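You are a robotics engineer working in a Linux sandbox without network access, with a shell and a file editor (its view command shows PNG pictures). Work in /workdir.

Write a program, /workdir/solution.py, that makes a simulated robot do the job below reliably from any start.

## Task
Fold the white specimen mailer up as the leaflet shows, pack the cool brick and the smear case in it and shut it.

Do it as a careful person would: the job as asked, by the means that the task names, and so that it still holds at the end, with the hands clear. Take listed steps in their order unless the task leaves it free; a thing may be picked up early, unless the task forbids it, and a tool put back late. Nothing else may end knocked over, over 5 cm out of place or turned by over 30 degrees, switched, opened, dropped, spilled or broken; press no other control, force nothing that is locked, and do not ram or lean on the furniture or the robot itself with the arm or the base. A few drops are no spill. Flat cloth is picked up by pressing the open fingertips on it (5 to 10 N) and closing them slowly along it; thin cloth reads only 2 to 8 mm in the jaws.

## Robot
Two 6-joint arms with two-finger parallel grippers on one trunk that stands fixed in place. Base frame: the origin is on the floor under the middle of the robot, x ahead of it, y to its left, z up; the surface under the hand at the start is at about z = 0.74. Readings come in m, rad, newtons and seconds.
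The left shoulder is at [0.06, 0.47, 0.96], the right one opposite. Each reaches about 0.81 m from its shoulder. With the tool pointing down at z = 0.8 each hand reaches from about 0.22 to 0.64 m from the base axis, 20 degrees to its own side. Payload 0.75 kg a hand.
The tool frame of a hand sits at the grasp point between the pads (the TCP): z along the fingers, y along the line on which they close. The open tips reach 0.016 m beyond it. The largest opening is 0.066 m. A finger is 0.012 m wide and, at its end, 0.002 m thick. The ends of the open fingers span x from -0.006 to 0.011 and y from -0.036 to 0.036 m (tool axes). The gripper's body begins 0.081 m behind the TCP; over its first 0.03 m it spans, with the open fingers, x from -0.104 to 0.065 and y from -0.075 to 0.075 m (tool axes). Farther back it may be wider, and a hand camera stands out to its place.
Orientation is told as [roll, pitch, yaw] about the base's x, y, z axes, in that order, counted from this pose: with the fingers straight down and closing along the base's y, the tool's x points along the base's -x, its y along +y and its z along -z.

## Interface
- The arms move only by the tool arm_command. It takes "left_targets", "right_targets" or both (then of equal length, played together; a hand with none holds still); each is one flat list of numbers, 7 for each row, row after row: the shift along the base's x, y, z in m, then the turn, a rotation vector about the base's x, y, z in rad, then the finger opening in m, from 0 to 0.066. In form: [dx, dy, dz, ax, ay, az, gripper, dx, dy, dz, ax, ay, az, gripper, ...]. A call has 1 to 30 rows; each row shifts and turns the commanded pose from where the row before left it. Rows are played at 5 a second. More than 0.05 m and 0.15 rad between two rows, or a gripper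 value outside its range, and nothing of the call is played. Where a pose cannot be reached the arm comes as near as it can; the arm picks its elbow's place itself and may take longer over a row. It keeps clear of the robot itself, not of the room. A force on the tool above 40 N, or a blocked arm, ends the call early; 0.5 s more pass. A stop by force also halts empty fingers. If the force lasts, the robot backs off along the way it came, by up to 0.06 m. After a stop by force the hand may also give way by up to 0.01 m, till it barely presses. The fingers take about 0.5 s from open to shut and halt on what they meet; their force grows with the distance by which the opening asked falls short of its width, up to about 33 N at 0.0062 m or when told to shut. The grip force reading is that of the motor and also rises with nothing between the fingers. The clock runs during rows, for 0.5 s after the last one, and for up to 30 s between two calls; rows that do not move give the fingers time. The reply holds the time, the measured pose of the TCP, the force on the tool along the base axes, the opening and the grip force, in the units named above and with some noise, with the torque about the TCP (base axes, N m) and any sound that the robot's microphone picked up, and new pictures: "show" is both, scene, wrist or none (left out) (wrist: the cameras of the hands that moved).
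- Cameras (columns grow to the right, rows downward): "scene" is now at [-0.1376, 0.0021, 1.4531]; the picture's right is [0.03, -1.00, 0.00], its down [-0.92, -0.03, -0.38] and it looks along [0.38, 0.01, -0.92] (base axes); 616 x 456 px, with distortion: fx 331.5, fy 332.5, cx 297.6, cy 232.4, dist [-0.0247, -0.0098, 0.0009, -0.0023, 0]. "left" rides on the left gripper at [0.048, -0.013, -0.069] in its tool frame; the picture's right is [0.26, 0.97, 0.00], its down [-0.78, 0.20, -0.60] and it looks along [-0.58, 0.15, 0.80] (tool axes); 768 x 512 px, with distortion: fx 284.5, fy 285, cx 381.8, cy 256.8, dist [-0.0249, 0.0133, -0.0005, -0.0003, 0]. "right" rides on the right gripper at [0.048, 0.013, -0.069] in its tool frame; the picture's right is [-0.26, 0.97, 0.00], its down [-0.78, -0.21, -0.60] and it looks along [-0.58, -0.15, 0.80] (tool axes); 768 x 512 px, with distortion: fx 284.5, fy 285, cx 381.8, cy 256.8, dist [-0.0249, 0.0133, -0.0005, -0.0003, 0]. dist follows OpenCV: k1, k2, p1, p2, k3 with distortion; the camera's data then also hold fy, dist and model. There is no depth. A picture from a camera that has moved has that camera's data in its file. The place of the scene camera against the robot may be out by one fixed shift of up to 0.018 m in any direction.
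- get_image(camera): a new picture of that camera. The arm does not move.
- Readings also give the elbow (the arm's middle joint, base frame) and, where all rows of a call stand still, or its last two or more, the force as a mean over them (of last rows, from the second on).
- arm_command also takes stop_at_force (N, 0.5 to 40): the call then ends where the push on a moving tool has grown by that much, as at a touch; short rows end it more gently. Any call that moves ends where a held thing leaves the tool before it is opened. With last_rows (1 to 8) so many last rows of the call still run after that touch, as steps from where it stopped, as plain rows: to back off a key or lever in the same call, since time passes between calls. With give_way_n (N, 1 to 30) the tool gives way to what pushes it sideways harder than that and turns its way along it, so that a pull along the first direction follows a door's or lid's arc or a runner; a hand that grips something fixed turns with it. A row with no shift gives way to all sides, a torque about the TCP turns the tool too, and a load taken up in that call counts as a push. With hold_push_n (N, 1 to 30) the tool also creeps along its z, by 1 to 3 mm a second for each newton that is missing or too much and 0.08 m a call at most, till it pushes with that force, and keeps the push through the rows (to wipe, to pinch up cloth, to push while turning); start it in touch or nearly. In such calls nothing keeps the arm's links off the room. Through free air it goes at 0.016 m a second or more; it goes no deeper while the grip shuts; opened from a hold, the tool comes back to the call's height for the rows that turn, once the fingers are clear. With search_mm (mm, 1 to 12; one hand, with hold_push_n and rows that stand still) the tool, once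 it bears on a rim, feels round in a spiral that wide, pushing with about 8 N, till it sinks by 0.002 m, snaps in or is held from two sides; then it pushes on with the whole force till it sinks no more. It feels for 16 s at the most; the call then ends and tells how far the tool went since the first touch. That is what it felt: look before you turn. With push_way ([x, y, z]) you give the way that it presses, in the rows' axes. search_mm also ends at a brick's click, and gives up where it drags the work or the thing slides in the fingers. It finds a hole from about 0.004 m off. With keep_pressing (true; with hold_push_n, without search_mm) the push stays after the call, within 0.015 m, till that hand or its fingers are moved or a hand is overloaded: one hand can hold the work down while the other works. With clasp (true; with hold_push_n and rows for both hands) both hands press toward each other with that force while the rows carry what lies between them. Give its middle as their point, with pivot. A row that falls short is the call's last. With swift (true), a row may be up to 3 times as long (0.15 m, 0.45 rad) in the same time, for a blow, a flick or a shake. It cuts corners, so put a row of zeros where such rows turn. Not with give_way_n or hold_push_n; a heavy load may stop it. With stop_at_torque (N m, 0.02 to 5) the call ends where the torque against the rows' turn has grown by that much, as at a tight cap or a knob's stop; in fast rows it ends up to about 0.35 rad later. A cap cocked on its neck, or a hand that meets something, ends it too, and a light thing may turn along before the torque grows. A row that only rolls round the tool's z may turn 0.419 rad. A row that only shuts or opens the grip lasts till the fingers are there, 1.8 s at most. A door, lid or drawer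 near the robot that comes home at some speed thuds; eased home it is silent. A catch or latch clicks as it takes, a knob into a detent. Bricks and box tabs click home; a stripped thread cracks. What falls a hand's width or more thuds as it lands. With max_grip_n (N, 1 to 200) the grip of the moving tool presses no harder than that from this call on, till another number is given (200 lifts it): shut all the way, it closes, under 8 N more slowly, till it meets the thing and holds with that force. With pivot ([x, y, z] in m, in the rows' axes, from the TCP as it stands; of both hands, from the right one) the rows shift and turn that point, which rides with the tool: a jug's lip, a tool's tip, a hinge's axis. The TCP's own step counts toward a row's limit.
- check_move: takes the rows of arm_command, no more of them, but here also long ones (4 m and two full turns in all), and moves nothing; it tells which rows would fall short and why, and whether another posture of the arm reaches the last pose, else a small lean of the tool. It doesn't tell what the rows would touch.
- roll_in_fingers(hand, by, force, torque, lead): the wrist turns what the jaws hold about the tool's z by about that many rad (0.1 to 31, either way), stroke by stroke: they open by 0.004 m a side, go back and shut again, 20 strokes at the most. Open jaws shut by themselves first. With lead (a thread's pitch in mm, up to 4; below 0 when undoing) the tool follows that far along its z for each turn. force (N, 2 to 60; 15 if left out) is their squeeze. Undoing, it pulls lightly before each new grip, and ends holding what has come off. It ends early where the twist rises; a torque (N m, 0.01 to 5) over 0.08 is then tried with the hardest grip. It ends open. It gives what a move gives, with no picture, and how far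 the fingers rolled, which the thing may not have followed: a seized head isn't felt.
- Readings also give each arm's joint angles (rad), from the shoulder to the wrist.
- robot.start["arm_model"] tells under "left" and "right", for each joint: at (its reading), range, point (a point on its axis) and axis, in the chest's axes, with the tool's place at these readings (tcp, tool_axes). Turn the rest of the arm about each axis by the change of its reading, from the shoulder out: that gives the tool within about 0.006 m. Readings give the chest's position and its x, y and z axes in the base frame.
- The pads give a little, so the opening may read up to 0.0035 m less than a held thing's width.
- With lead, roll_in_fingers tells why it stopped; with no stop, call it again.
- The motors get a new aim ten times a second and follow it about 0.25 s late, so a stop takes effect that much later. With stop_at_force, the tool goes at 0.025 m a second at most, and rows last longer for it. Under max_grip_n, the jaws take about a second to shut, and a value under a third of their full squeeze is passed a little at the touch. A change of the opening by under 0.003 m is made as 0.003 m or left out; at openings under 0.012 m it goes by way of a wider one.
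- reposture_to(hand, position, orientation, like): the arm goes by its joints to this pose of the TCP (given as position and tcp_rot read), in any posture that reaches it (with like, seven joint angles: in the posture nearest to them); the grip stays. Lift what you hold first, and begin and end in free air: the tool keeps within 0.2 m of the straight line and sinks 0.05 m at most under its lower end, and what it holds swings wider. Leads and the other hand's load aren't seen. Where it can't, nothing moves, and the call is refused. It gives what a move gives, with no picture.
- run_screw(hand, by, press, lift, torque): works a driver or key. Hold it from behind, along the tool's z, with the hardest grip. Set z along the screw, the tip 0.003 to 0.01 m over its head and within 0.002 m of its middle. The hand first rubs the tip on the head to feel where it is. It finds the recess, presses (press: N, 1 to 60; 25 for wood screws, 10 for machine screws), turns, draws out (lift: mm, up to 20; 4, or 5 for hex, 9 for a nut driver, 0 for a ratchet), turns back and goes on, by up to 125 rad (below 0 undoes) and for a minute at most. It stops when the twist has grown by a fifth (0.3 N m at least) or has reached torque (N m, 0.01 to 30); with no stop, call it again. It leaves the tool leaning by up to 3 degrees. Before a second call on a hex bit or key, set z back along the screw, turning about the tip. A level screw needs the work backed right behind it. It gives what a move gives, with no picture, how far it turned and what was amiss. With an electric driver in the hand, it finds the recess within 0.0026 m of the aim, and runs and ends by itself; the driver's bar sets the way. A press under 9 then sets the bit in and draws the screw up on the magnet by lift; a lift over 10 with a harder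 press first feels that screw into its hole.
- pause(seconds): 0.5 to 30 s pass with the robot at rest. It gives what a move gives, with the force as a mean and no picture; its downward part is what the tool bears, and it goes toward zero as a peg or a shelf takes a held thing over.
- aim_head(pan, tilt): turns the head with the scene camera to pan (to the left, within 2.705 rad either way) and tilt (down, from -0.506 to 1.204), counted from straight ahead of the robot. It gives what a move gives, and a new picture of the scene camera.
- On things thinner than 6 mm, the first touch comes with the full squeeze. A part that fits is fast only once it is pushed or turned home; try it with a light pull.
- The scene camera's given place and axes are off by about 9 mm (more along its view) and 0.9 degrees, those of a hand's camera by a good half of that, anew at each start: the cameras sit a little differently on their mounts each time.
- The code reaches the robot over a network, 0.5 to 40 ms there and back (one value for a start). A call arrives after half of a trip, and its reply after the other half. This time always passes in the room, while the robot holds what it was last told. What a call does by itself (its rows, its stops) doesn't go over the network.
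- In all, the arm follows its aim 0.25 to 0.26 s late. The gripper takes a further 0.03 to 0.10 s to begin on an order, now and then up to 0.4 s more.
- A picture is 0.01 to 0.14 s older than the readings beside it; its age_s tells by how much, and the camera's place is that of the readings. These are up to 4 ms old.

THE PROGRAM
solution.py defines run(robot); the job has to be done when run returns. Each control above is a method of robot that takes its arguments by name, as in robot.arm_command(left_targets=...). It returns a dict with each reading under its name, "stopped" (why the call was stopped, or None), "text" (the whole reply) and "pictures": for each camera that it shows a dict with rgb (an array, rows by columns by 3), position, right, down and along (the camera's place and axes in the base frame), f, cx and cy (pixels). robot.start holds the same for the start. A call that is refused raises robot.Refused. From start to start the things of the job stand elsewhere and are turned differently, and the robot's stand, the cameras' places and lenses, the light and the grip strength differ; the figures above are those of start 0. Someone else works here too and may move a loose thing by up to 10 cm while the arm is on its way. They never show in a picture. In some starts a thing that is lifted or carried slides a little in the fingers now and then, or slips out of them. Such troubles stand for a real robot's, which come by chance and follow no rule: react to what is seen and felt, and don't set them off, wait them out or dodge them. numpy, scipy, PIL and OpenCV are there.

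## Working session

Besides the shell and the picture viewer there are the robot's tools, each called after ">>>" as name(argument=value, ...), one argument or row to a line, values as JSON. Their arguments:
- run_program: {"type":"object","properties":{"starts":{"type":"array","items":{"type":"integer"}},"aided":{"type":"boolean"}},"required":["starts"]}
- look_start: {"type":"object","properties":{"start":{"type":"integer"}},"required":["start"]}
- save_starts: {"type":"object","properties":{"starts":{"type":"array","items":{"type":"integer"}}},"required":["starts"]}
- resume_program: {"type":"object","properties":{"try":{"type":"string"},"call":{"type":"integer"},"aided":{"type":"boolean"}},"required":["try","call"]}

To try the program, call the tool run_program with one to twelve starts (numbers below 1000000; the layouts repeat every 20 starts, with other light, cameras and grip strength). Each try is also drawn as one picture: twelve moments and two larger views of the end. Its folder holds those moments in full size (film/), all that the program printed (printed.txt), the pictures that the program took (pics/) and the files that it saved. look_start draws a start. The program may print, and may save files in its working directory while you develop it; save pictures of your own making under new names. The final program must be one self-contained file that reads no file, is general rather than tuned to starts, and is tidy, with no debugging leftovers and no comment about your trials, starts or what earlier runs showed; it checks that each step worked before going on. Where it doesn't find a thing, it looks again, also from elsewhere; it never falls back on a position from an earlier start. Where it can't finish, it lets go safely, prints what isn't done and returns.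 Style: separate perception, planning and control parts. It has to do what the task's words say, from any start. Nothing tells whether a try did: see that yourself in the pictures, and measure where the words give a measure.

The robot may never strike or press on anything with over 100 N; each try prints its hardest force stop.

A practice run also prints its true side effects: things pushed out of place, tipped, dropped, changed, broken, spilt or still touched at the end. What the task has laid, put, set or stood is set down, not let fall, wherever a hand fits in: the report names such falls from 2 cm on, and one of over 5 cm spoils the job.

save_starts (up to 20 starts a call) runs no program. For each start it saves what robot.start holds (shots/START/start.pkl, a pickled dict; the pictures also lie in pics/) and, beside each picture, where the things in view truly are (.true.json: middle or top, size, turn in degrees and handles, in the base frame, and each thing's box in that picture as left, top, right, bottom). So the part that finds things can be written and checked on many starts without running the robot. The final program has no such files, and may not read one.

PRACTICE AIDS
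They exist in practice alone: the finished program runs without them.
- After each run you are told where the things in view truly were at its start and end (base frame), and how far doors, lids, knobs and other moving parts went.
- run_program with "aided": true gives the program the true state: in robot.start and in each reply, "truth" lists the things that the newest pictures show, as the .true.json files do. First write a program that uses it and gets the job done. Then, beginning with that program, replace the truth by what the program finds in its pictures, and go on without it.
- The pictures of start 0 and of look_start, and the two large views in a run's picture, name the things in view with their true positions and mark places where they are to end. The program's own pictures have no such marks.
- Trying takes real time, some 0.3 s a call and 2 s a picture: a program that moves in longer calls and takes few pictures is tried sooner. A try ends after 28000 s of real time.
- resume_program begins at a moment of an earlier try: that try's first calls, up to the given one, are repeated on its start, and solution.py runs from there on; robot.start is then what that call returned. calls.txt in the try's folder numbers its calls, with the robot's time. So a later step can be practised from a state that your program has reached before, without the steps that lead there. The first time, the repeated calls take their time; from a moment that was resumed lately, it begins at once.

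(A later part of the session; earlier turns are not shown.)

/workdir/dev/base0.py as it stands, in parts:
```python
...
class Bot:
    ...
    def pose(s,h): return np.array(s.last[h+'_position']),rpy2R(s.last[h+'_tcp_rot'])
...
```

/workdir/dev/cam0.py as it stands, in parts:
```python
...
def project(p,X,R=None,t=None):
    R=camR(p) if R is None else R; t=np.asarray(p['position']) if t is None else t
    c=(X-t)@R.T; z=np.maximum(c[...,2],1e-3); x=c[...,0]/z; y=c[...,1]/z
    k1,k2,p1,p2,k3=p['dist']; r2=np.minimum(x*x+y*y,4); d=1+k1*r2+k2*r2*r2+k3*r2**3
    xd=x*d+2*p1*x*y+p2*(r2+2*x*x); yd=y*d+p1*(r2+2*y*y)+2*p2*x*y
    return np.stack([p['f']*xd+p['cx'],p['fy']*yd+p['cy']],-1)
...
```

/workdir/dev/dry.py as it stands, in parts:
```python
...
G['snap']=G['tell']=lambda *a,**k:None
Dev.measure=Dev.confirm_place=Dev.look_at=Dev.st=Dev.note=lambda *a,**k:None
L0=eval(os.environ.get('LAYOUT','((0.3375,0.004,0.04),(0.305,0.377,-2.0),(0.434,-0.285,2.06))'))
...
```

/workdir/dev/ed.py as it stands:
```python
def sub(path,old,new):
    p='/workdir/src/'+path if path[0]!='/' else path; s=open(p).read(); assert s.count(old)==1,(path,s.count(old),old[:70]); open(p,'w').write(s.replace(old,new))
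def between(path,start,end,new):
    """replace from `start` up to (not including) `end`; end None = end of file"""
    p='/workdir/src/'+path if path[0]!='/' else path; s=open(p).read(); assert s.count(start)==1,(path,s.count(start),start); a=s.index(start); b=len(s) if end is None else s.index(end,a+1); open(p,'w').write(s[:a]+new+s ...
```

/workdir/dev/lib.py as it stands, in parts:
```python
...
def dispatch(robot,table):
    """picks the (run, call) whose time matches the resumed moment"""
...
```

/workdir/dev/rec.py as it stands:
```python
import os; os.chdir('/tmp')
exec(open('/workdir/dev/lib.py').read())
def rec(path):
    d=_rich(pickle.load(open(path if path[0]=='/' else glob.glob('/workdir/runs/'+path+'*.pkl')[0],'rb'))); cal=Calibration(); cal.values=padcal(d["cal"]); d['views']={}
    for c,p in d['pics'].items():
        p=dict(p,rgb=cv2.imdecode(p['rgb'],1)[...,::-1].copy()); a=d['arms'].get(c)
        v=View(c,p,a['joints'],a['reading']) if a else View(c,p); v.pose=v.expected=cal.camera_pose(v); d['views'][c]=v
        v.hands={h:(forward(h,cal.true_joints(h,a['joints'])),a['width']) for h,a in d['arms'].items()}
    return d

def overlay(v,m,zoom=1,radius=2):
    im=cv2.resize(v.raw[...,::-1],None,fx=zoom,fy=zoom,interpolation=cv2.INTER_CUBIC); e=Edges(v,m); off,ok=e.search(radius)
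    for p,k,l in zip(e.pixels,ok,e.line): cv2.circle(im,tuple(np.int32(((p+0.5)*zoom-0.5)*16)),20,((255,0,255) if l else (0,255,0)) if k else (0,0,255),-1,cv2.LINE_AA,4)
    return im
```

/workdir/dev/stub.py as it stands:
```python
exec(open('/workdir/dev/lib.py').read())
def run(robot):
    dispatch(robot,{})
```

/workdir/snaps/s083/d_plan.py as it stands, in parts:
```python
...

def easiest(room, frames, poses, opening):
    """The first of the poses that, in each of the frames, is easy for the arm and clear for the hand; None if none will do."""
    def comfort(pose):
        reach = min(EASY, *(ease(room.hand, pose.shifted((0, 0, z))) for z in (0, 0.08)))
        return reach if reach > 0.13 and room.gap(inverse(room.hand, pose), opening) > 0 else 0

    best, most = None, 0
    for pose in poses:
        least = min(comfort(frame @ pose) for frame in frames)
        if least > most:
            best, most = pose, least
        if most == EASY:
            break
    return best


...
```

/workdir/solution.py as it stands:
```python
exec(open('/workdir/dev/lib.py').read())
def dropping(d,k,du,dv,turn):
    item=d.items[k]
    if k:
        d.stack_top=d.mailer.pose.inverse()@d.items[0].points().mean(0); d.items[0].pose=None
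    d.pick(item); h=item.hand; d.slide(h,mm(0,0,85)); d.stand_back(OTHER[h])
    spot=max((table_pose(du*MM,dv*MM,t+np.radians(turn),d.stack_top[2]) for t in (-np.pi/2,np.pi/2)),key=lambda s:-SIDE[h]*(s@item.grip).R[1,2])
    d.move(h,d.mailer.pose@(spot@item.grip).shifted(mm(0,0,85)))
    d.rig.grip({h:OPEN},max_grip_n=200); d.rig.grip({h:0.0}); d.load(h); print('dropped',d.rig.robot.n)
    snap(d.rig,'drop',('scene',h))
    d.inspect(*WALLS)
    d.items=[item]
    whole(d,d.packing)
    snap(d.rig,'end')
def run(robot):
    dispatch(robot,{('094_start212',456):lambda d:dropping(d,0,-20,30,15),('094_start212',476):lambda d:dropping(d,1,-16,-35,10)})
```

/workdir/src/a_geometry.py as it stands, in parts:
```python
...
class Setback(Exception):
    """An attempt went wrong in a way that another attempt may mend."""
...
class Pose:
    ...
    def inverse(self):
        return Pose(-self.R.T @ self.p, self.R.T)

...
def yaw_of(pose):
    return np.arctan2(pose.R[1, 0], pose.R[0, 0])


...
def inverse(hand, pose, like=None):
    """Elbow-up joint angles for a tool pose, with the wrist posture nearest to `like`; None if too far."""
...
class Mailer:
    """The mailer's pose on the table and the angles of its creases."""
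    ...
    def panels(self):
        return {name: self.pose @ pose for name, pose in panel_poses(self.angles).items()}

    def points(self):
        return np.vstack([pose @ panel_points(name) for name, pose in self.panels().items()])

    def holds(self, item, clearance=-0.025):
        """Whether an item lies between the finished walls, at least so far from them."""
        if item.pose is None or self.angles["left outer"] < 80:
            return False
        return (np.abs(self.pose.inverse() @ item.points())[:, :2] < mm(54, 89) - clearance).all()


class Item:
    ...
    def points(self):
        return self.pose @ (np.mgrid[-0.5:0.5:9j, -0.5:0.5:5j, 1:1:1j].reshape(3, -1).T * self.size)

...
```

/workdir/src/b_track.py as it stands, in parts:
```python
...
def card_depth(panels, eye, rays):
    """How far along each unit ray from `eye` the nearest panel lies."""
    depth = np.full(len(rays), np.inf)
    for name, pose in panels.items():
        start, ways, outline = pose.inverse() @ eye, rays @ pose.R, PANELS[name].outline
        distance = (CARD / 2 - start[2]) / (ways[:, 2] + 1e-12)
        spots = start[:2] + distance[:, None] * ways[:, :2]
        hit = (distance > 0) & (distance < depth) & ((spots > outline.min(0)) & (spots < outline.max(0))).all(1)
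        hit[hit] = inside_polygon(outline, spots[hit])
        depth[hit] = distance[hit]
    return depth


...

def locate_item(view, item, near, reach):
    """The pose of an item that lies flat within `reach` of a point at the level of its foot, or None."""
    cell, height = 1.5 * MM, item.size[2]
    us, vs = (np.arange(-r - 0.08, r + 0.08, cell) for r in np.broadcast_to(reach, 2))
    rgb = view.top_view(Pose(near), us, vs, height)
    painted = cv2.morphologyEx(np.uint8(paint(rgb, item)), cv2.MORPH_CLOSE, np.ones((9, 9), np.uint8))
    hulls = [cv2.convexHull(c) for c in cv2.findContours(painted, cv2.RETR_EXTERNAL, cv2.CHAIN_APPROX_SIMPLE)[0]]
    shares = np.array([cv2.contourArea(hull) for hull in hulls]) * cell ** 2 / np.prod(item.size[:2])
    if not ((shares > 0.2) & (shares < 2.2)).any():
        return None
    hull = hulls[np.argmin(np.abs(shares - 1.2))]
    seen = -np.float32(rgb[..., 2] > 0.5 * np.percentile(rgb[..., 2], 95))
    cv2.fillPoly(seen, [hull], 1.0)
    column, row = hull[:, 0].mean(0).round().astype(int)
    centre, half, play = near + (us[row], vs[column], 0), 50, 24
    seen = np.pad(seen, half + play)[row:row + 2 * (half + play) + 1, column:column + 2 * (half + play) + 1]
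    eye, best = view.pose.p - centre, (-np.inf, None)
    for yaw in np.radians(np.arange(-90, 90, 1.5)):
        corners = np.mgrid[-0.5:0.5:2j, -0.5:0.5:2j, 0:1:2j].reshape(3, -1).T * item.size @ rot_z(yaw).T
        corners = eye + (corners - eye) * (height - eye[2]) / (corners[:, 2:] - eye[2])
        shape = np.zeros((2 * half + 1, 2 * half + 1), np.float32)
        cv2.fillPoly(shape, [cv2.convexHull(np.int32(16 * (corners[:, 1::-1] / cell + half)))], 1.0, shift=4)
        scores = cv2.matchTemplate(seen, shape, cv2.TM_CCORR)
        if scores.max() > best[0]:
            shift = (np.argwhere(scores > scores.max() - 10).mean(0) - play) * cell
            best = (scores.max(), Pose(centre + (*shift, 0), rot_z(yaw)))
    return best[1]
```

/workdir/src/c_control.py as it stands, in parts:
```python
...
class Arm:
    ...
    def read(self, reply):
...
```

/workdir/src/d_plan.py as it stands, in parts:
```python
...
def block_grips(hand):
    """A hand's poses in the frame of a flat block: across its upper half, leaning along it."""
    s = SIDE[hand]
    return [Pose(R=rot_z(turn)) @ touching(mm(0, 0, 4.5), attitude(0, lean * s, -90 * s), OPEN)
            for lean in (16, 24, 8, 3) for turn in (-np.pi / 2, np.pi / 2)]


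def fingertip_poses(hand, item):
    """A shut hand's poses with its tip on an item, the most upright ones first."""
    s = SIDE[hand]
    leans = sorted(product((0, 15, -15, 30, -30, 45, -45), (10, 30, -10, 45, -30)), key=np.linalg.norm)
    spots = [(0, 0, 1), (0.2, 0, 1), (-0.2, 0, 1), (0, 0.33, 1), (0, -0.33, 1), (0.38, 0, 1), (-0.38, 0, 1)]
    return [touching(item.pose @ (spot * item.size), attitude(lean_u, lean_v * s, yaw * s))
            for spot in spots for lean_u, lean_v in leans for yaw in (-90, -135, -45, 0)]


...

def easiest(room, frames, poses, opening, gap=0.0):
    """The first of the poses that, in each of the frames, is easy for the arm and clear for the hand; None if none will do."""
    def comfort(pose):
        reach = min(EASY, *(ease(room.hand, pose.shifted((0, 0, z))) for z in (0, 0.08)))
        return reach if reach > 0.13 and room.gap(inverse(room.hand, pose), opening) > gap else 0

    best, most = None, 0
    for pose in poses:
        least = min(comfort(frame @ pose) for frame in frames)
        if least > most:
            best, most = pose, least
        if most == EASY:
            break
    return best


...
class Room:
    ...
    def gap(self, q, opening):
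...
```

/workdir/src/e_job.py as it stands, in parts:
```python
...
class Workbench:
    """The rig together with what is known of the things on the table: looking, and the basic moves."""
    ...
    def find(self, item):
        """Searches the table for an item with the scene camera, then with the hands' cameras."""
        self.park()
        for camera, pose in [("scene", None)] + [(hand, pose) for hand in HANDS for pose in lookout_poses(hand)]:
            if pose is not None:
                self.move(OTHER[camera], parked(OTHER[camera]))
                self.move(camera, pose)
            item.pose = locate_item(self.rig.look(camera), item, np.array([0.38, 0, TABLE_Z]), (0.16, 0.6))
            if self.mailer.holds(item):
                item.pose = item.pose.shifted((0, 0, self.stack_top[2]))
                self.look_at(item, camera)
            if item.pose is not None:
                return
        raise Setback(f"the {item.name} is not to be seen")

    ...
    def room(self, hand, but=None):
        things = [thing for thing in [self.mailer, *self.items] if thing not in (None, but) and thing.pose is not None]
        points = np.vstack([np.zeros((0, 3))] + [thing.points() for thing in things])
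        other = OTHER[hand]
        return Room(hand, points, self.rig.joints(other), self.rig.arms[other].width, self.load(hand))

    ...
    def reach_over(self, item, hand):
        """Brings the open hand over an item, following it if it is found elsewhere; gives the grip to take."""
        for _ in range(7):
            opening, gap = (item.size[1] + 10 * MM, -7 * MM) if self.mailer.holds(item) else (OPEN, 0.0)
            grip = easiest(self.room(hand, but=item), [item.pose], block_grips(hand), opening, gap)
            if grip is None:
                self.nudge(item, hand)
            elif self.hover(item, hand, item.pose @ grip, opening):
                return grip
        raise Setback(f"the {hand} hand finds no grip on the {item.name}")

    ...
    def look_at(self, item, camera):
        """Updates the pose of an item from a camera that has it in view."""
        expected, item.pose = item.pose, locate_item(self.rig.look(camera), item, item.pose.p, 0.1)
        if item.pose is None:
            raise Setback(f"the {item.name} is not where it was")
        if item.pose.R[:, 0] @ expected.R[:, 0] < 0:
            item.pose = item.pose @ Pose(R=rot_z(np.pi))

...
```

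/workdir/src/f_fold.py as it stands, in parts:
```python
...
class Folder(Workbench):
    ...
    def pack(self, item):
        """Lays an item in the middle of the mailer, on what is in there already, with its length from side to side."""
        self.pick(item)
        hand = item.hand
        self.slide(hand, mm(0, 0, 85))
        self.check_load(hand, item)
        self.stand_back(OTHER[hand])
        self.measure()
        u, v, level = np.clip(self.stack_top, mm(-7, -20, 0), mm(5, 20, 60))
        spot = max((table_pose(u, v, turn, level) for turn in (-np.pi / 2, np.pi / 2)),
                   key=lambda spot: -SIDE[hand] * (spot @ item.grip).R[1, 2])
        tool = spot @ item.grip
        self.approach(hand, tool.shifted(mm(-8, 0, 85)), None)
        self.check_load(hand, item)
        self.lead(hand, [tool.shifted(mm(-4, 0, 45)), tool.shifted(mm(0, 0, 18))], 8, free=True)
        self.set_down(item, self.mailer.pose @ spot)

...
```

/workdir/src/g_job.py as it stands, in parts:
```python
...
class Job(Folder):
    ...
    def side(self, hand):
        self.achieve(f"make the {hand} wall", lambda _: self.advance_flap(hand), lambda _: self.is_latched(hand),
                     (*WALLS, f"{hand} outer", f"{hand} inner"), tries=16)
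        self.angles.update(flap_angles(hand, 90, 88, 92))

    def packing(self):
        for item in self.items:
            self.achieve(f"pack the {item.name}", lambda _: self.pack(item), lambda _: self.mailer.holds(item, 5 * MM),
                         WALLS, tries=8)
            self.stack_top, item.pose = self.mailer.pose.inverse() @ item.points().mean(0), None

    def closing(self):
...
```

>>> resume_program(
  try="094_start212",
  call=456,
)

```text
start 212: the program ran to its end; ended at 1214 s after 77 calls; force stops 2, the hardest at 56 N; side effects: post brick was dropped, not set down; cool brick was let fall 6 cm into its place; picture: runs/114_start212/film.png
truly, at the start (base frame, m): white specimen mailer middle [0.336, 0.004, 0.741], turned -88.0 degrees; cool brick middle [0.305, 0.377, 0.748], turned -115.0 degrees; white specimen mailer inside top [0.34, 0.004, 0.743], turned -88.0 degrees; smear case middle [0.434, -0.285, 0.748], turned 118.0 degrees; white specimen mailer left inner wall middle [0.328, 0.196, 0.741], turned to 0.0 degrees (shut 90.0, open 0.0); white specimen mailer left wall top middle [0.329, 0.164, 0.741], turned to 0.0 degrees (shut 90.0, open 0.0); white specimen mailer left outer wall middle [0.331, 0.131, 0.741], turned to -0.0 degrees (shut 90.0, open 0.0); white specimen mailer left back ear middle [0.415, 0.127, 0.741], turned to 0.0 degrees (shut 90.0, open 0.0); white specimen mailer left front ear middle [0.247, 0.12, 0.741], turned to -0.0 degrees (shut 90.0, open 0.0); white specimen mailer left lid wing middle [0.502, 0.119, 0.741], turned to 0.0 degrees (shut 90.0, open 0.0); white specimen mailer right front ear middle [0.257, -0.119, 0.741], turned to -0.0 degrees (shut 90.0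, open 0.0); white specimen mailer right outer wall middle [0.341, -0.123, 0.741], turned to -0.0 degrees (shut 90.0, open 0.0); white specimen mailer back wall middle [0.421, 0.008, 0.741], turned to -0.0 degrees (shut 90.0, open 0.0); white specimen mailer front wall middle [0.251, 0.001, 0.741], turned to 0.0 degrees (shut 90.0, open 0.0); white specimen mailer right wall top middle [0.342, -0.156, 0.741], turned to 0.0 degrees (shut 90.0, open 0.0); white specimen mailer right inner wall middle [0.344, -0.187, 0.741], turned to 0.0 degrees (shut 90.0, open 0.0)
truly, at the end (base frame, m): white specimen mailer middle [0.389, 0.414, 0.741], turned -91.0 degrees; cool brick middle [0.36, 0.444, 0.751], turned -91.0 degrees; white specimen mailer inside top [0.393, 0.414, 0.743], turned -91.0 degrees; smear case middle [0.36, -0.437, 0.748], turned 90.0 degrees; white specimen mailer front wall middle [0.332, 0.414, 0.77], turned to 90.3 degrees (shut 90.0, open 0.0); white specimen mailer right wall top middle [0.388, 0.319, 0.799], turned to 92.4 degrees (shut 90.0, open 0.0); white specimen mailer lid middle [0.478, 0.413, 0.844], turned to -36.0 degrees (shut 90.0, open 0.0); white specimen mailer tuck flap middle [0.526, 0.412, 0.908], turned to -0.0 degrees (shut 90.0, open 0.0); white specimen mailer left wall top middle [0.39, 0.509, 0.799], turned to 93.4 degrees (shut 90.0, open 0.0); white specimen mailer right front ear middle [0.356, 0.319, 0.769], turned to 89.5 degrees (shut 90.0, open 0.0); white specimen mailer right lid wing middle [0.477, 0.305, 0.845], turned to 1.2 degrees (shut 90.0, open 0.0); white specimen mailer right inner wall middle [0.388, 0.322, 0.771], turned to 86.9 degrees (shut 90.0, open 0.0); white specimen mailer right outer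 wall middle [0.388, 0.315, 0.771], turned to 89.5 degrees (shut 90.0, open 0.0); white specimen mailer left lid wing middle [0.48, 0.521, 0.844], turned to -0.0 degrees (shut 90.0, open 0.0); white specimen mailer left inner wall middle [0.39, 0.505, 0.771], turned to 85.9 degrees (shut 90.0, open 0.0); white specimen mailer left outer wall middle [0.39, 0.512, 0.771], turned to 89.5 degrees (shut 90.0, open 0.0)
truly, parts that move: white specimen mailer left inner wall turns from 90 (shut) to 0 (open) degrees: 0 at the start, 0 to 106.7 on the way, 85.9 at the end; white specimen mailer left wall top turns from 90 (shut) to 0 (open) degrees: 0 at the start, -0.4 to 99.7 on the way, 93.4 at the end; white specimen mailer left outer wall turns from 90 (shut) to 0 (open) degrees: -0 at the start, -1.7 to 90.5 on the way, 89.5 at the end; white specimen mailer left back ear turns from 90 (shut) to 0 (open) degrees: 0 at the start, -55.7 to 154.2 on the way, 89.5 at the end; white specimen mailer left front ear turns from 90 (shut) to 0 (open) degrees: -0 at the start, -27.8 to 152.6 on the way, 89.5 at the end; white specimen mailer left lid wing turns from 90 (shut) to 0 (open) degrees: 0 at the start, 0 to 0 on the way, -0 at the end; white specimen mailer right front ear turns from 90 (shut) to 0 (open) degrees: -0 at the start, -27.8 to 153.1 on the way, 89.5 at the end; white specimen mailer right outer wall turns from 90 (shut) to 0 (open) degrees: -0 at the start, -0 to 90.5 on the way, 89.5 at the end
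resumed ('094_start212', 456)
 #458 4mm 0°;dropped 465
 #471 405 -4 -1° front=89 back=90 lid=-33;
@471 pack cool brick: #475 10mm 0°; #477 24mm 3°; #479 17mm 3°; #481 19mm 6°; #483 11mm 6°; #485 6mm 6°; <487 stopped in row 7 (left hand): the force on the tool passed its limit at 56 N (the readings are from after the stop)>Setback while trying to pack the cool brick: stopped in row 7 (left hand): the force on the tool passed its limit at 56 N (the readings are from after the stop)
 #493 391 -12 2° front=89 back=90 lid=-37;
@493 pack cool brick AGAIN: #495 22mm 6°; #497 2mm 3°; <499 stopped in row 6 (left hand): the force on the tool passed its limit at 40 N (the readings are from after the stop)>Setback while trying to pack the cool brick: stopped in row 6 (left hand): the force on the tool passed its limit at 40 N (the readings are from after the stop)
 #504 399 -22 4° front=91 back=90 lid=-37 c0.82;
@504 pack cool brick AGAIN: #506 19mm 0°; #508 8mm 3°;Setback while trying to pack the cool brick: the mailer is not to be seen

UNFINISHED keep the mailer in view
 z 0.3, #530 5mm 0°;
```

>>> resume_program(
  try="094_start212",
  call=476,
)

```text
start 212: the program ran to its end; ended at 1192 s after 43 calls; force stops 0; side effects: none; picture: runs/115_start212/film.png
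truly, at the start (base frame, m): white specimen mailer middle [0.336, 0.004, 0.741], turned -88.0 degrees; cool brick middle [0.305, 0.377, 0.748], turned -115.0 degrees; white specimen mailer inside top [0.34, 0.004, 0.743], turned -88.0 degrees; smear case middle [0.434, -0.285, 0.748], turned 118.0 degrees; white specimen mailer left inner wall middle [0.328, 0.196, 0.741], turned to 0.0 degrees (shut 90.0, open 0.0); white specimen mailer left wall top middle [0.329, 0.164, 0.741], turned to 0.0 degrees (shut 90.0, open 0.0); white specimen mailer left outer wall middle [0.331, 0.131, 0.741], turned to -0.0 degrees (shut 90.0, open 0.0); white specimen mailer left back ear middle [0.415, 0.127, 0.741], turned to 0.0 degrees (shut 90.0, open 0.0); white specimen mailer left front ear middle [0.247, 0.12, 0.741], turned to -0.0 degrees (shut 90.0, open 0.0); white specimen mailer left lid wing middle [0.502, 0.119, 0.741], turned to 0.0 degrees (shut 90.0, open 0.0); white specimen mailer right front ear middle [0.257, -0.119, 0.741], turned to -0.0 degrees (shut 90.0, open 0.0); white specimen mailer right outer wall middle [0.341, -0.123, 0.741], turned to -0.0 degrees (shut 90.0, open 0.0); white specimen mailer back wall middle [0.421, 0.008, 0.741], turned to -0.0 degrees (shut 90.0, open 0.0); white specimen mailer front wall middle [0.251, 0.001, 0.741], turned to 0.0 degrees (shut 90.0, open 0.0); white specimen mailer right wall top middle [0.342, -0.156, 0.741], turned to 0.0 degrees (shut 90.0, open 0.0); white specimen mailer right inner wall middle [0.344, -0.187, 0.741], turned to 0.0 degrees (shut 90.0, open 0.0)
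truly, at the end (base frame, m): white specimen mailer middle [0.403, -0.003, 0.741], turned -91.0 degrees; cool brick middle [0.402, -0.007, 0.751], turned -91.0 degrees; white specimen mailer inside top [0.407, -0.003, 0.743], turned -91.0 degrees; smear case middle [0.403, -0.004, 0.768], turned -91.0 degrees; white specimen mailer right wall top middle [0.401, -0.098, 0.799], turned to 92.5 degrees (shut 90.0, open 0.0); white specimen mailer right lid wing middle [0.488, -0.112, 0.847], turned to 1.3 degrees (shut 90.0, open 0.0); white specimen mailer left wall top middle [0.404, 0.093, 0.799], turned to 93.5 degrees (shut 90.0, open 0.0); white specimen mailer left lid wing middle [0.491, 0.104, 0.847], turned to -0.0 degrees (shut 90.0, open 0.0); white specimen mailer right outer wall middle [0.401, -0.101, 0.771], turned to 89.5 degrees (shut 90.0, open 0.0); white specimen mailer left front ear middle [0.372, 0.093, 0.769], turned to 89.5 degrees (shut 90.0, open 0.0); white specimen mailer right inner wall middle [0.401, -0.094, 0.771], turned to 86.8 degrees (shut 90.0, open 0.0); white specimen mailer left outer wall middle [0.404, 0.096, 0.771], turned to 89.5 degrees (shut 90.0, open 0.0); white specimen mailer left inner wall middle [0.404, 0.089, 0.771], turned to 85.8 degrees (shut 90.0, open 0.0); white specimen mailer right back ear middle [0.433, -0.098, 0.769], turned to 89.5 degrees (shut 90.0, open 0.0)
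truly, parts that move: white specimen mailer left inner wall turns from 90 (shut) to 0 (open) degrees: 0 at the start, 0 to 85.8 on the way, 85.8 at the end; white specimen mailer left wall top turns from 90 (shut) to 0 (open) degrees: 0 at the start, 0 to 93.5 on the way, 93.5 at the end; white specimen mailer left outer wall turns from 90 (shut) to 0 (open) degrees: -0 at the start, -0 to 89.5 on the way, 89.5 at the end; white specimen mailer left back ear turns from 90 (shut) to 0 (open) degrees: 0 at the start, 0 to 89.5 on the way, 89.5 at the end; white specimen mailer left front ear turns from 90 (shut) to 0 (open) degrees: -0 at the start, -0 to 89.5 on the way, 89.5 at the end; white specimen mailer left lid wing turns from 90 (shut) to 0 (open) degrees: 0 at the start, 0 to 0 on the way, -0 at the end; white specimen mailer right front ear turns from 90 (shut) to 0 (open) degrees: -0 at the start, -0 to 89.5 on the way, 89.5 at the end; white specimen mailer right outer wall turns from 90 (shut) to 0 (open) degrees: -0 at the start, -0 to 89.5 on the way, 89.5 at the end
resumed ('094_start212', 476)
 #478 1mm 0°;dropped 485
 #491 404 -3 -1° front=89 back=90 lid=-33;
@491 pack smear case: #495 13mm 0°; #497 4mm 2°; #504 405 -3 -1° c0.82; z -0.9, #512 2mm 1°; #516 404 -3 -1° front=89 back=90 lid=-33;
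DONE
```

```bash
cd /workdir && cat > /tmp/t.py <<'E'
import sys
exec(open('/workdir/dev/rec.py').read())
ims=[]
for f in sorted(glob.glob(f'/workdir/runs/{sys.argv[1]}/i_*.pkl'))[1:13]:
    d=rec(f); c,v=next(iter(d['views'].items())); it=next(i for i in Workbench(None).items if i.name==d['item'])
    m=Mailer(d['prior']['pose'],d['prior']['angles'])
    it.pose=locate_item(v,it,d['guess'].p,0.1,*([m] if locate_item.__code__.co_argcount>4 else []))
    print(f[-9:],c,(m.pose.inverse()@it.pose.p*1000).round(),np.degrees(yaw_of(it.pose)-yaw_of(m.pose)).round())
    im=v.raw[...,::-1].copy(); P=v.project(it.points())
    for p in P: cv2.circle(im,tuple(np.int32(p*16)),16,(0,255,0),-1,cv2.LINE_AA,4)
    x,y=np.int32(P.mean(0)); r=60 if c=='scene' else 200
    im=cv2.resize(cv2.getRectSubPix(im,(2*r,2*r),(float(x),float(y))),(400,400)); ims.append(im)
ims+=[ims[0]*0]*(-len(ims)%4)
cv2.imwrite('/tmp/a.png',np.vstack([np.hstack(ims[k:k+4]) for k in range(0,len(ims),4)]))
E
python3 /tmp/t.py 114_start212
```

```text
i_475.pkl scene [ 3. 35.  3.] -89.0
i_477.pkl left [-21.  32.   3.] -86.0
i_479.pkl left [-21.  17.   3.] -86.0
i_481.pkl left [-23.  33.   3.] -83.0
i_483.pkl left [-21.  23.   3.] -89.0
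i_485.pkl left [-22.  29.   3.] -83.0
i_495.pkl left [-25.  24.   3.] -92.0
i_497.pkl left [-27.  26.   3.] -89.0
i_506.pkl left [-28.  19.   3.] -91.0
i_508.pkl left [-28.  26.   3.] -88.0
i_530.pkl left [ -8. 468.   0.] -94.0
```

View /tmp/a.png

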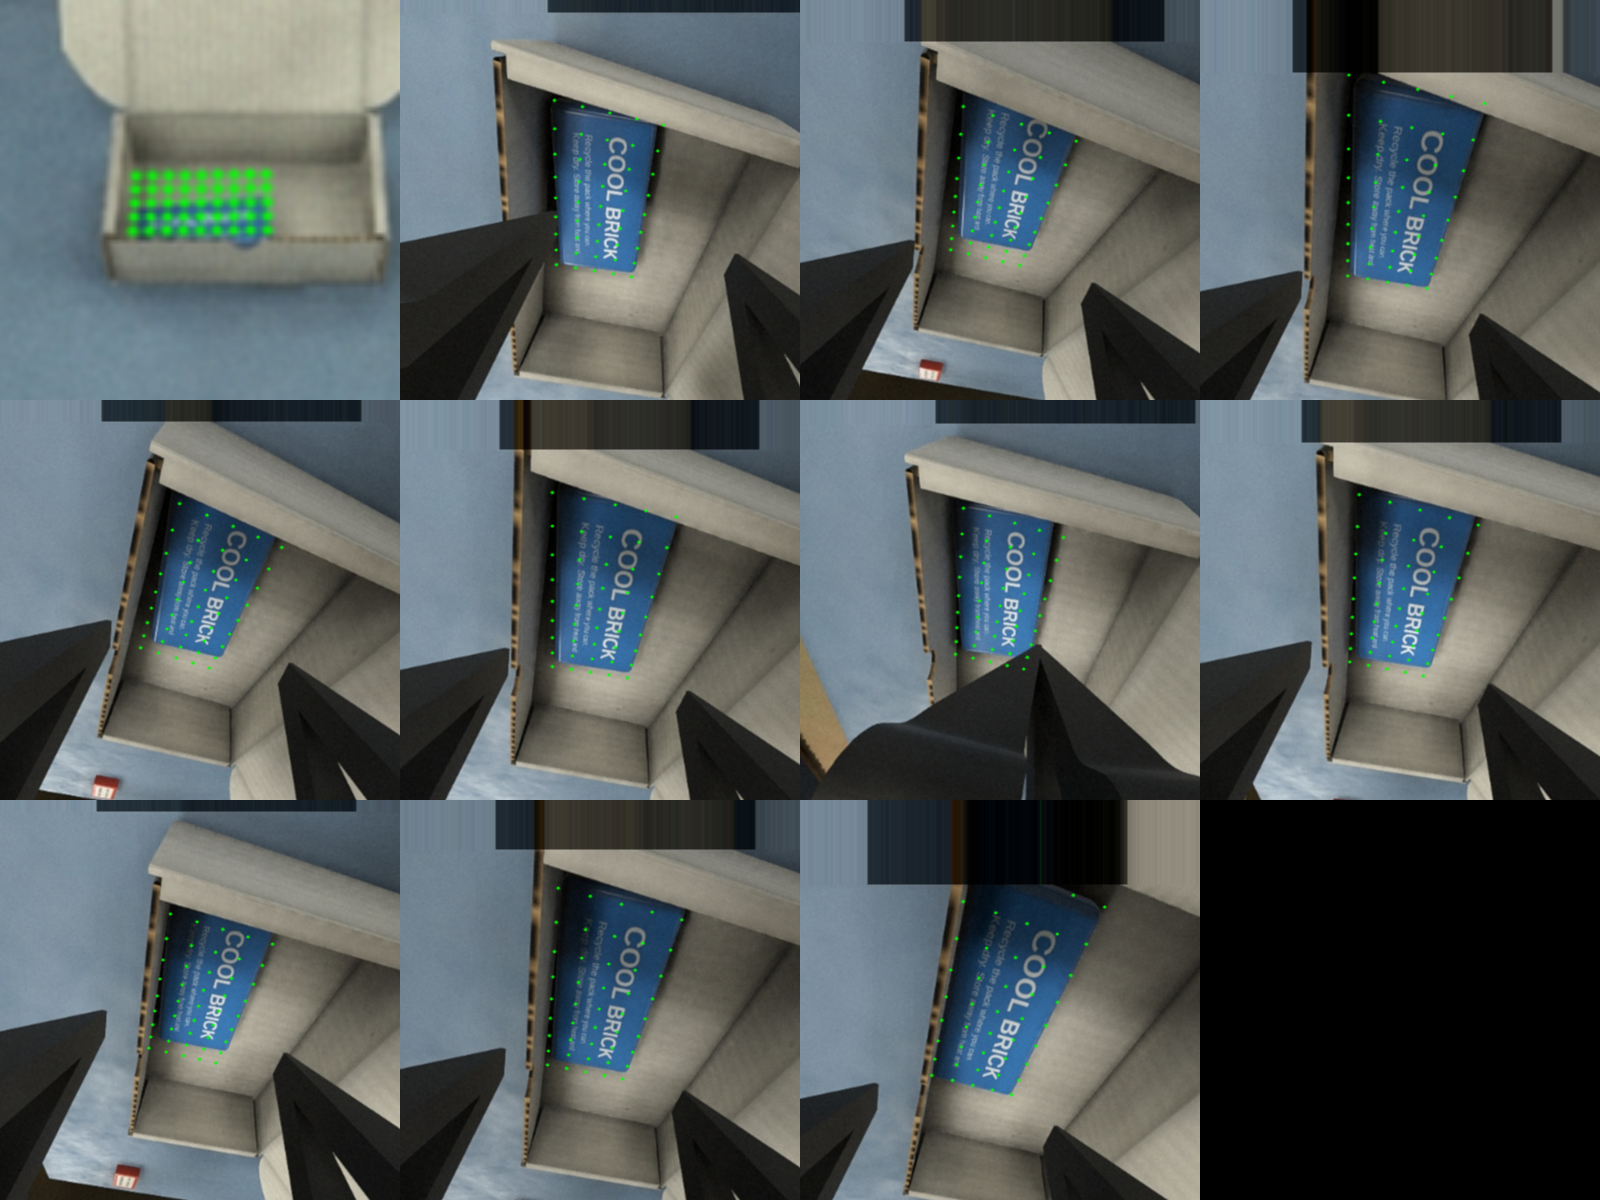

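```bash
cd /workdir && python3 - <<'E'
exec(open('dev/ed.py').read())
sub('b_track.py','def locate_item(view, item, near, reach):','def locate_item(view, item, near, reach, mailer):')
sub('b_track.py','''    eye, best = view.pose.p - centre, (-np.inf, None)
''','''    eye, best = view.pose.p - centre, (-np.inf, None)
    rays = np.c_[(np.argwhere(np.ones(seen.shape)) - half - play) * cell, np.full(seen.size, height)] - eye
    seen *= card_depth(mailer.panels(), view.pose.p, rays).reshape(seen.shape) > 1
''')
sub('b_track.py','"""How far along each unit ray from `eye` the nearest panel lies."""','"""How far along each ray from `eye` the nearest panel lies, in lengths of that ray."""')
sub('e_job.py','np.array([0.38, 0, TABLE_Z]), (0.16, 0.6))','np.array([0.38, 0, TABLE_Z]), (0.16, 0.6), self.mailer)')
sub('e_job.py','item, item.pose.p, 0.1)','item, item.pose.p, 0.1, self.mailer)')
sub('d_plan.py','def easiest(room, frames, poses, opening, gap=0.0):','def easiest(room, frames, poses, opening):')
sub('d_plan.py','room.gap(inverse(room.hand, pose), opening) > gap else 0','room.gap(inverse(room.hand, pose), opening) > 0 else 0')
sub('e_job.py','''            opening, gap = (item.size[1] + 10 * MM, -7 * MM) if self.mailer.holds(item) else (OPEN, 0.0)
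            grip = easiest(self.room(hand, but=item), [item.pose], block_grips(hand), opening, gap)
''','''            if self.mailer.holds(item):
                grip = max(block_grips(hand)[:2], key=lambda grip: -SIDE[hand] * (item.pose @ grip).R[1, 2])
                grip, opening = grip if self.mailer.holds(item, mm(18, 15)) else None, item.size[1] + 10 * MM
            else:
                grip, opening = easiest(self.room(hand, but=item), [item.pose], block_grips(hand), OPEN), OPEN
''')
E
python3 /tmp/t.py 114_start212; sed -i 's/^Dev.measure=Dev.confirm_place=/Dev.measure=lambda s,*a:s.angles["lid"]==90 and s.angles.update(lid=93)\nDev.confirm_place=/' dev/dry.py; grep -n "locate_item" dev/*.py | cut -c1-120
```

```text
i_475.pkl scene [-21.  33.   3.] -89.0
i_477.pkl left [-21.  36.   3.] -86.0
i_479.pkl left [-22.  35.   3.] -85.0
i_481.pkl left [-23.  35.   3.] -85.0
i_483.pkl left [-24.  35.   3.] -82.0
i_485.pkl left [-23.  35.   3.] -85.0
i_495.pkl left [-26.  34.   3.] -88.0
i_497.pkl left [-27.  33.   3.] -88.0
i_506.pkl left [-29.  33.   3.] -88.0
i_508.pkl left [-27.  33.   3.] -89.0
i_530.pkl left [ -8. 468.   0.] -94.0
dev/it.py:9:        t0=time.time(); p=locate_item(v,items[d['item']],np.array([0.38,0,0.74]),(0.2,0.65)) if c=='scene' e
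dev/it.py:15:        if t['name'] in items: rep(k,locate_item(v,items[t['name']],np.array([0.38,0,0.74]),(0.2,0.65)),t,0
```

>>> resume_program(
  try="094_start212",
  call=456,
)

```text
start 212: the program ran to its end; ended at 1200 s after 72 calls; force stops 0; side effects: post brick was dropped, not set down; cool brick was let fall 8 cm into its place; picture: runs/116_start212/film.png
truly, at the start (base frame, m): white specimen mailer middle [0.336, 0.004, 0.741], turned -88.0 degrees; cool brick middle [0.305, 0.377, 0.748], turned -115.0 degrees; white specimen mailer inside top [0.34, 0.004, 0.743], turned -88.0 degrees; smear case middle [0.434, -0.285, 0.748], turned 118.0 degrees; white specimen mailer left inner wall middle [0.328, 0.196, 0.741], turned to 0.0 degrees (shut 90.0, open 0.0); white specimen mailer left wall top middle [0.329, 0.164, 0.741], turned to 0.0 degrees (shut 90.0, open 0.0); white specimen mailer left outer wall middle [0.331, 0.131, 0.741], turned to -0.0 degrees (shut 90.0, open 0.0); white specimen mailer left back ear middle [0.415, 0.127, 0.741], turned to 0.0 degrees (shut 90.0, open 0.0); white specimen mailer left front ear middle [0.247, 0.12, 0.741], turned to -0.0 degrees (shut 90.0, open 0.0); white specimen mailer left lid wing middle [0.502, 0.119, 0.741], turned to 0.0 degrees (shut 90.0, open 0.0); white specimen mailer right front ear middle [0.257, -0.119, 0.741], turned to -0.0 degrees (shut 90.0, open 0.0); white specimen mailer right outer wall middle [0.341, -0.123, 0.741], turned to -0.0 degrees (shut 90.0, open 0.0); white specimen mailer back wall middle [0.421, 0.008, 0.741], turned to -0.0 degrees (shut 90.0, open 0.0); white specimen mailer front wall middle [0.251, 0.001, 0.741], turned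 to 0.0 degrees (shut 90.0, open 0.0); white specimen mailer right wall top middle [0.342, -0.156, 0.741], turned to 0.0 degrees (shut 90.0, open 0.0); white specimen mailer right inner wall middle [0.344, -0.187, 0.741], turned to 0.0 degrees (shut 90.0, open 0.0)
truly, at the end (base frame, m): white specimen mailer middle [0.403, -0.003, 0.741], turned -91.0 degrees; cool brick middle [0.4, -0.003, 0.751], turned -79.0 degrees; white specimen mailer inside top [0.407, -0.003, 0.743], turned -91.0 degrees; smear case middle [0.36, -0.437, 0.748], turned 90.0 degrees; white specimen mailer right wall top middle [0.401, -0.098, 0.799], turned to 92.5 degrees (shut 90.0, open 0.0); white specimen mailer right lid wing middle [0.488, -0.112, 0.847], turned to 1.3 degrees (shut 90.0, open 0.0); white specimen mailer left wall top middle [0.404, 0.093, 0.799], turned to 93.5 degrees (shut 90.0, open 0.0); white specimen mailer left lid wing middle [0.491, 0.104, 0.847], turned to -0.0 degrees (shut 90.0, open 0.0); white specimen mailer right outer wall middle [0.401, -0.101, 0.771], turned to 89.5 degrees (shut 90.0, open 0.0); white specimen mailer left front ear middle [0.372, 0.093, 0.769], turned to 89.5 degrees (shut 90.0, open 0.0); white specimen mailer right inner wall middle [0.401, -0.094, 0.771], turned to 86.8 degrees (shut 90.0, open 0.0); white specimen mailer left outer wall middle [0.404, 0.096, 0.771], turned to 89.5 degrees (shut 90.0, open 0.0); white specimen mailer left inner wall middle [0.404, 0.089, 0.771], turned to 85.8 degrees (shut 90.0, open 0.0); white specimen mailer right back ear middle [0.433, -0.098, 0.769], turned to 89.5 degrees (shut 90.0, open 0.0)
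truly, parts that move: white specimen mailer left inner wall turns from 90 (shut) to 0 (open) degrees: 0 at the start, 0 to 85.8 on the way, 85.8 at the end; white specimen mailer left wall top turns from 90 (shut) to 0 (open) degrees: 0 at the start, 0 to 93.5 on the way, 93.5 at the end; white specimen mailer left outer wall turns from 90 (shut) to 0 (open) degrees: -0 at the start, -0 to 89.5 on the way, 89.5 at the end; white specimen mailer left back ear turns from 90 (shut) to 0 (open) degrees: 0 at the start, 0 to 89.5 on the way, 89.5 at the end; white specimen mailer left front ear turns from 90 (shut) to 0 (open) degrees: -0 at the start, -0 to 89.5 on the way, 89.5 at the end; white specimen mailer left lid wing turns from 90 (shut) to 0 (open) degrees: 0 at the start, 0 to 0 on the way, -0 at the end; white specimen mailer right front ear turns from 90 (shut) to 0 (open) degrees: -0 at the start, -0 to 89.5 on the way, 89.5 at the end; white specimen mailer right outer wall turns from 90 (shut) to 0 (open) degrees: -0 at the start, -0 to 89.5 on the way, 89.5 at the end
resumed ('094_start212', 456)
 #458 3mm 2°;dropped 465
 #471 404 -3 -1° front=89 back=90 lid=-33;
@471 pack cool brick: #475 2mm 9°; #477 2mm 10°; z 0.7, #483 6mm 0°; z 1.1, #490 3mm 0°; z 1.0, #497 0mm 2°; z 1.0, #503 1mm 0°; z 0.9, #509 2mm 2°; z 0.9, #515 3mm 0°; z 1.0,Setback while trying to pack the cool brick: the left hand finds no grip on the cool brick
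 #525 404 -3 -1° front=89 back=90 lid=-33;
DONE
```

```bash
cd /workdir && python3 - <<'E'
exec(open('dev/ed.py').read())
sub('e_job.py','''                grip = max(block_grips(hand)[:2], key=lambda grip: -SIDE[hand] * (item.pose @ grip).R[1, 2])
                grip, opening = grip if self.mailer.holds(item, mm(18, 15)) else None, item.size[1] + 10 * MM
''','''                grip, opening = boxed_grip(hand, self.mailer.pose.inverse() @ item.pose), item.size[1] + 10 * MM
''')
sub('d_plan.py','''def fingertip_poses(hand, item):''','''def boxed_grip(hand, pose):
    """The grip on a block at this pose in the mailer; None unless it lies near the middle, from side to side."""
    if (np.abs(pose.p[:2]) > mm(9, 25)).any() or abs(pose.R[1, 0]) < 0.9:
        return None
    return max(block_grips(hand)[:2], key=lambda grip: -SIDE[hand] * (pose @ grip).R[1, 2])


def fingertip_poses(hand, item):''')
sub('f_fold.py','''        u, v, level = np.clip(self.stack_top, mm(-7, -20, 0), mm(5, 20, 60))
''','''        u, v, level = self.stack_top
''')
sub('g_job.py','''            self.stack_top, item.pose = self.mailer.pose.inverse() @ item.points().mean(0), None
''','''            self.stack_top = np.clip(self.mailer.pose.inverse() @ item.points().mean(0), mm(-6, -20, 0), mm(5, 20, 60))
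            item.pose = None
''')
E
```

```text
(no output)
```

>>> resume_program(
  try="094_start212",
  call=456,
)

```text
start 212: the program ran to its end; ended at 1166 s after 49 calls; force stops 0; side effects: post brick was dropped, not set down; cool brick was let fall 6 cm into its place; picture: runs/117_start212/film.png
truly, at the start (base frame, m): white specimen mailer middle [0.336, 0.004, 0.741], turned -88.0 degrees; cool brick middle [0.305, 0.377, 0.748], turned -115.0 degrees; white specimen mailer inside top [0.34, 0.004, 0.743], turned -88.0 degrees; smear case middle [0.434, -0.285, 0.748], turned 118.0 degrees; white specimen mailer left inner wall middle [0.328, 0.196, 0.741], turned to 0.0 degrees (shut 90.0, open 0.0); white specimen mailer left wall top middle [0.329, 0.164, 0.741], turned to 0.0 degrees (shut 90.0, open 0.0); white specimen mailer left outer wall middle [0.331, 0.131, 0.741], turned to -0.0 degrees (shut 90.0, open 0.0); white specimen mailer left back ear middle [0.415, 0.127, 0.741], turned to 0.0 degrees (shut 90.0, open 0.0); white specimen mailer left front ear middle [0.247, 0.12, 0.741], turned to -0.0 degrees (shut 90.0, open 0.0); white specimen mailer left lid wing middle [0.502, 0.119, 0.741], turned to 0.0 degrees (shut 90.0, open 0.0); white specimen mailer right front ear middle [0.257, -0.119, 0.741], turned to -0.0 degrees (shut 90.0, open 0.0); white specimen mailer right outer wall middle [0.341, -0.123, 0.741], turned to -0.0 degrees (shut 90.0, open 0.0); white specimen mailer back wall middle [0.421, 0.008, 0.741], turned to -0.0 degrees (shut 90.0, open 0.0); white specimen mailer front wall middle [0.251, 0.001, 0.741], turned to 0.0 degrees (shut 90.0, open 0.0); white specimen mailer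 right wall top middle [0.342, -0.156, 0.741], turned to 0.0 degrees (shut 90.0, open 0.0); white specimen mailer right inner wall middle [0.344, -0.187, 0.741], turned to 0.0 degrees (shut 90.0, open 0.0)
truly, at the end (base frame, m): white specimen mailer middle [0.4, -0.001, 0.741], turned -90.0 degrees; cool brick middle [0.4, -0.003, 0.751], turned -90.0 degrees; white specimen mailer inside top [0.404, -0.001, 0.743], turned -90.0 degrees; smear case middle [0.36, -0.437, 0.748], turned 90.0 degrees; white specimen mailer right wall top middle [0.4, -0.097, 0.799], turned to 92.5 degrees (shut 90.0, open 0.0); white specimen mailer right lid wing middle [0.487, -0.11, 0.847], turned to 1.3 degrees (shut 90.0, open 0.0); white specimen mailer left wall top middle [0.4, 0.094, 0.799], turned to 93.4 degrees (shut 90.0, open 0.0); white specimen mailer left lid wing middle [0.488, 0.107, 0.846], turned to -0.0 degrees (shut 90.0, open 0.0); white specimen mailer left front ear middle [0.368, 0.094, 0.77], turned to 89.5 degrees (shut 90.0, open 0.0); white specimen mailer right outer wall middle [0.4, -0.1, 0.771], turned to 89.5 degrees (shut 90.0, open 0.0); white specimen mailer left outer wall middle [0.4, 0.097, 0.771], turned to 89.5 degrees (shut 90.0, open 0.0); white specimen mailer right inner wall middle [0.4, -0.093, 0.771], turned to 86.8 degrees (shut 90.0, open 0.0); white specimen mailer left inner wall middle [0.4, 0.09, 0.771], turned to 85.9 degrees (shut 90.0, open 0.0); white specimen mailer right back ear middle [0.432, -0.097, 0.769], turned to 89.5 degrees (shut 90.0, open 0.0)
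truly, parts that move: white specimen mailer left inner wall turns from 90 (shut) to 0 (open) degrees: 0 at the start, 0 to 85.9 on the way, 85.9 at the end; white specimen mailer left wall top turns from 90 (shut) to 0 (open) degrees: 0 at the start, 0 to 93.5 on the way, 93.4 at the end; white specimen mailer left outer wall turns from 90 (shut) to 0 (open) degrees: -0 at the start, -0 to 89.5 on the way, 89.5 at the end; white specimen mailer left back ear turns from 90 (shut) to 0 (open) degrees: 0 at the start, 0 to 89.5 on the way, 89.5 at the end; white specimen mailer left front ear turns from 90 (shut) to 0 (open) degrees: -0 at the start, -0 to 89.5 on the way, 89.5 at the end; white specimen mailer left lid wing turns from 90 (shut) to 0 (open) degrees: 0 at the start, 0 to 0 on the way, -0 at the end; white specimen mailer right front ear turns from 90 (shut) to 0 (open) degrees: -0 at the start, -0 to 89.5 on the way, 89.5 at the end; white specimen mailer right outer wall turns from 90 (shut) to 0 (open) degrees: -0 at the start, -0 to 89.5 on the way, 89.5 at the end
resumed ('094_start212', 456)
 #458 3mm 2°;dropped 465
 #471 405 -3 -1° front=89 back=90 lid=-33;
@471 pack cool brick: #475 1mm 0°; #477 2mm 6°; z 0.9, #483 4mm 2°; #490 403 -3 -0°; z -0.2, #498 2mm 0°; #502 402 -2 -0° front=89 back=90 lid=-34;
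DONE
```

```bash
cd /workdir && cat > /tmp/u.py <<'E'
import cv2,glob,sys,numpy as np
fs=sorted(glob.glob(f'/workdir/runs/{sys.argv[1]}/pics/*_scene.png'))[-10:]
ims=[cv2.putText(cv2.resize(cv2.imread(f)[130:300,200:400],None,fx=2,fy=2,interpolation=cv2.INTER_CUBIC),f[-13:-10],(5,20),0,.7,(0,255,255),2) for f in fs]
ims+=[ims[0]*0]*(-len(ims)%4)
cv2.imwrite('/tmp/a.png',np.vstack([np.hstack(ims[k:k+4]) for k in range(0,len(ims),4)]))
E
python3 /tmp/u.py 117_start212; cp dev/stub.py solution.py && python3 dev/dry.py 2>&1 | grep -E "hand|platform|leaflet|table|margin|pitch|reach |dry|Error|line|UNF|DONE" | tail
```

```text
  ! hold:212 land:189 left platform 5
  ! land:192 press:186 left platform 4
  ! crease_front:167 lift_off:236 left platform 4
  ! <lambda>:76 shut_lid:561 left platform -2
DONE
dry ok 387 calls 8.4 s
```

View /tmp/a.png

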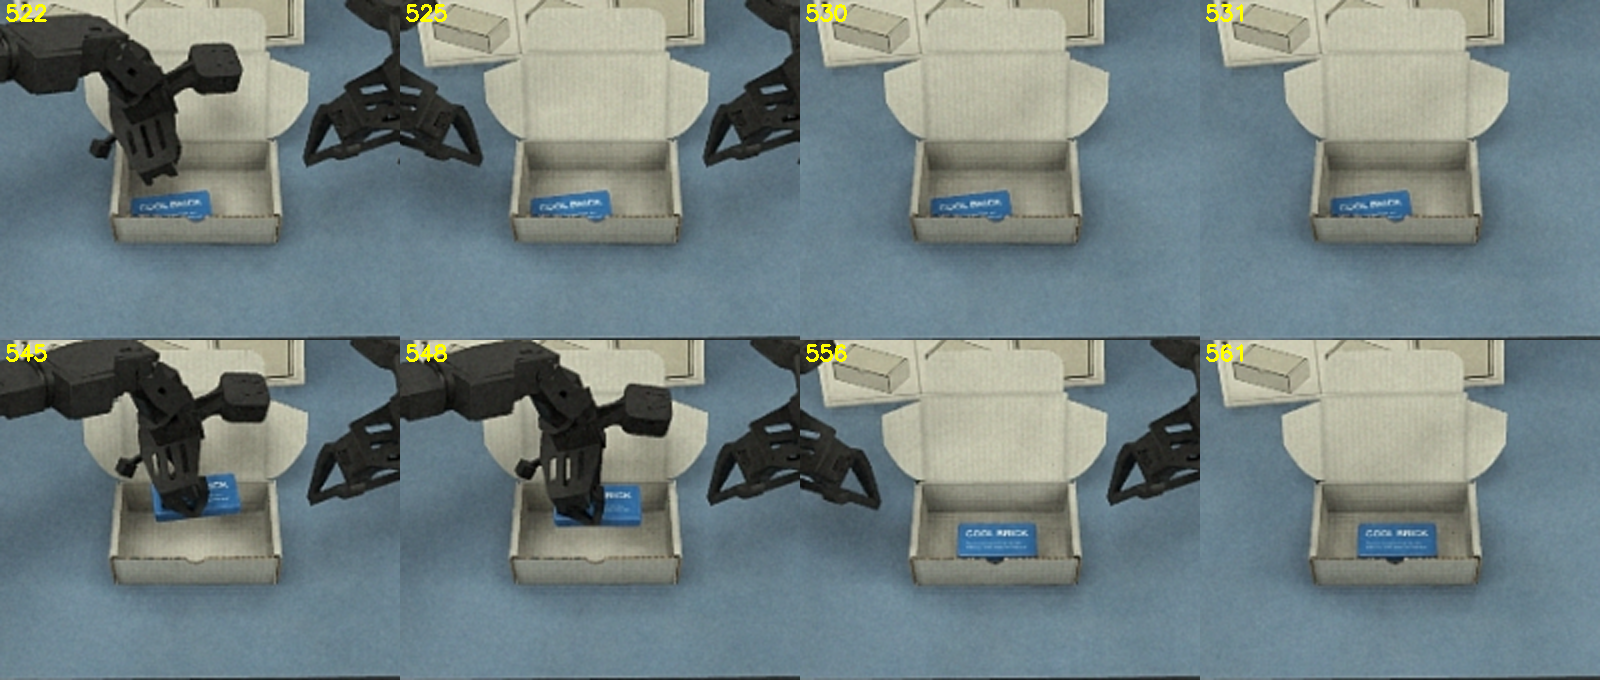

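```bash
cd /workdir && cp -r src snaps/s084 && cat > dev/quiet.py <<'E'
exec(open('/workdir/dev/lib.py').read())
import contextlib
def run(robot):
    try:
        with open('full.txt','w') as f, contextlib.redirect_stdout(f): dispatch(robot,{})
    finally:
        t=open('full.txt').read()
        print(*re.findall(r'@\d+ [a-z ]* AGAIN|Setback.*|DONE|UNFINISHED.*',t),sep='; ')
E
cp dev/quiet.py solution.py
```

```text
(no output)
```

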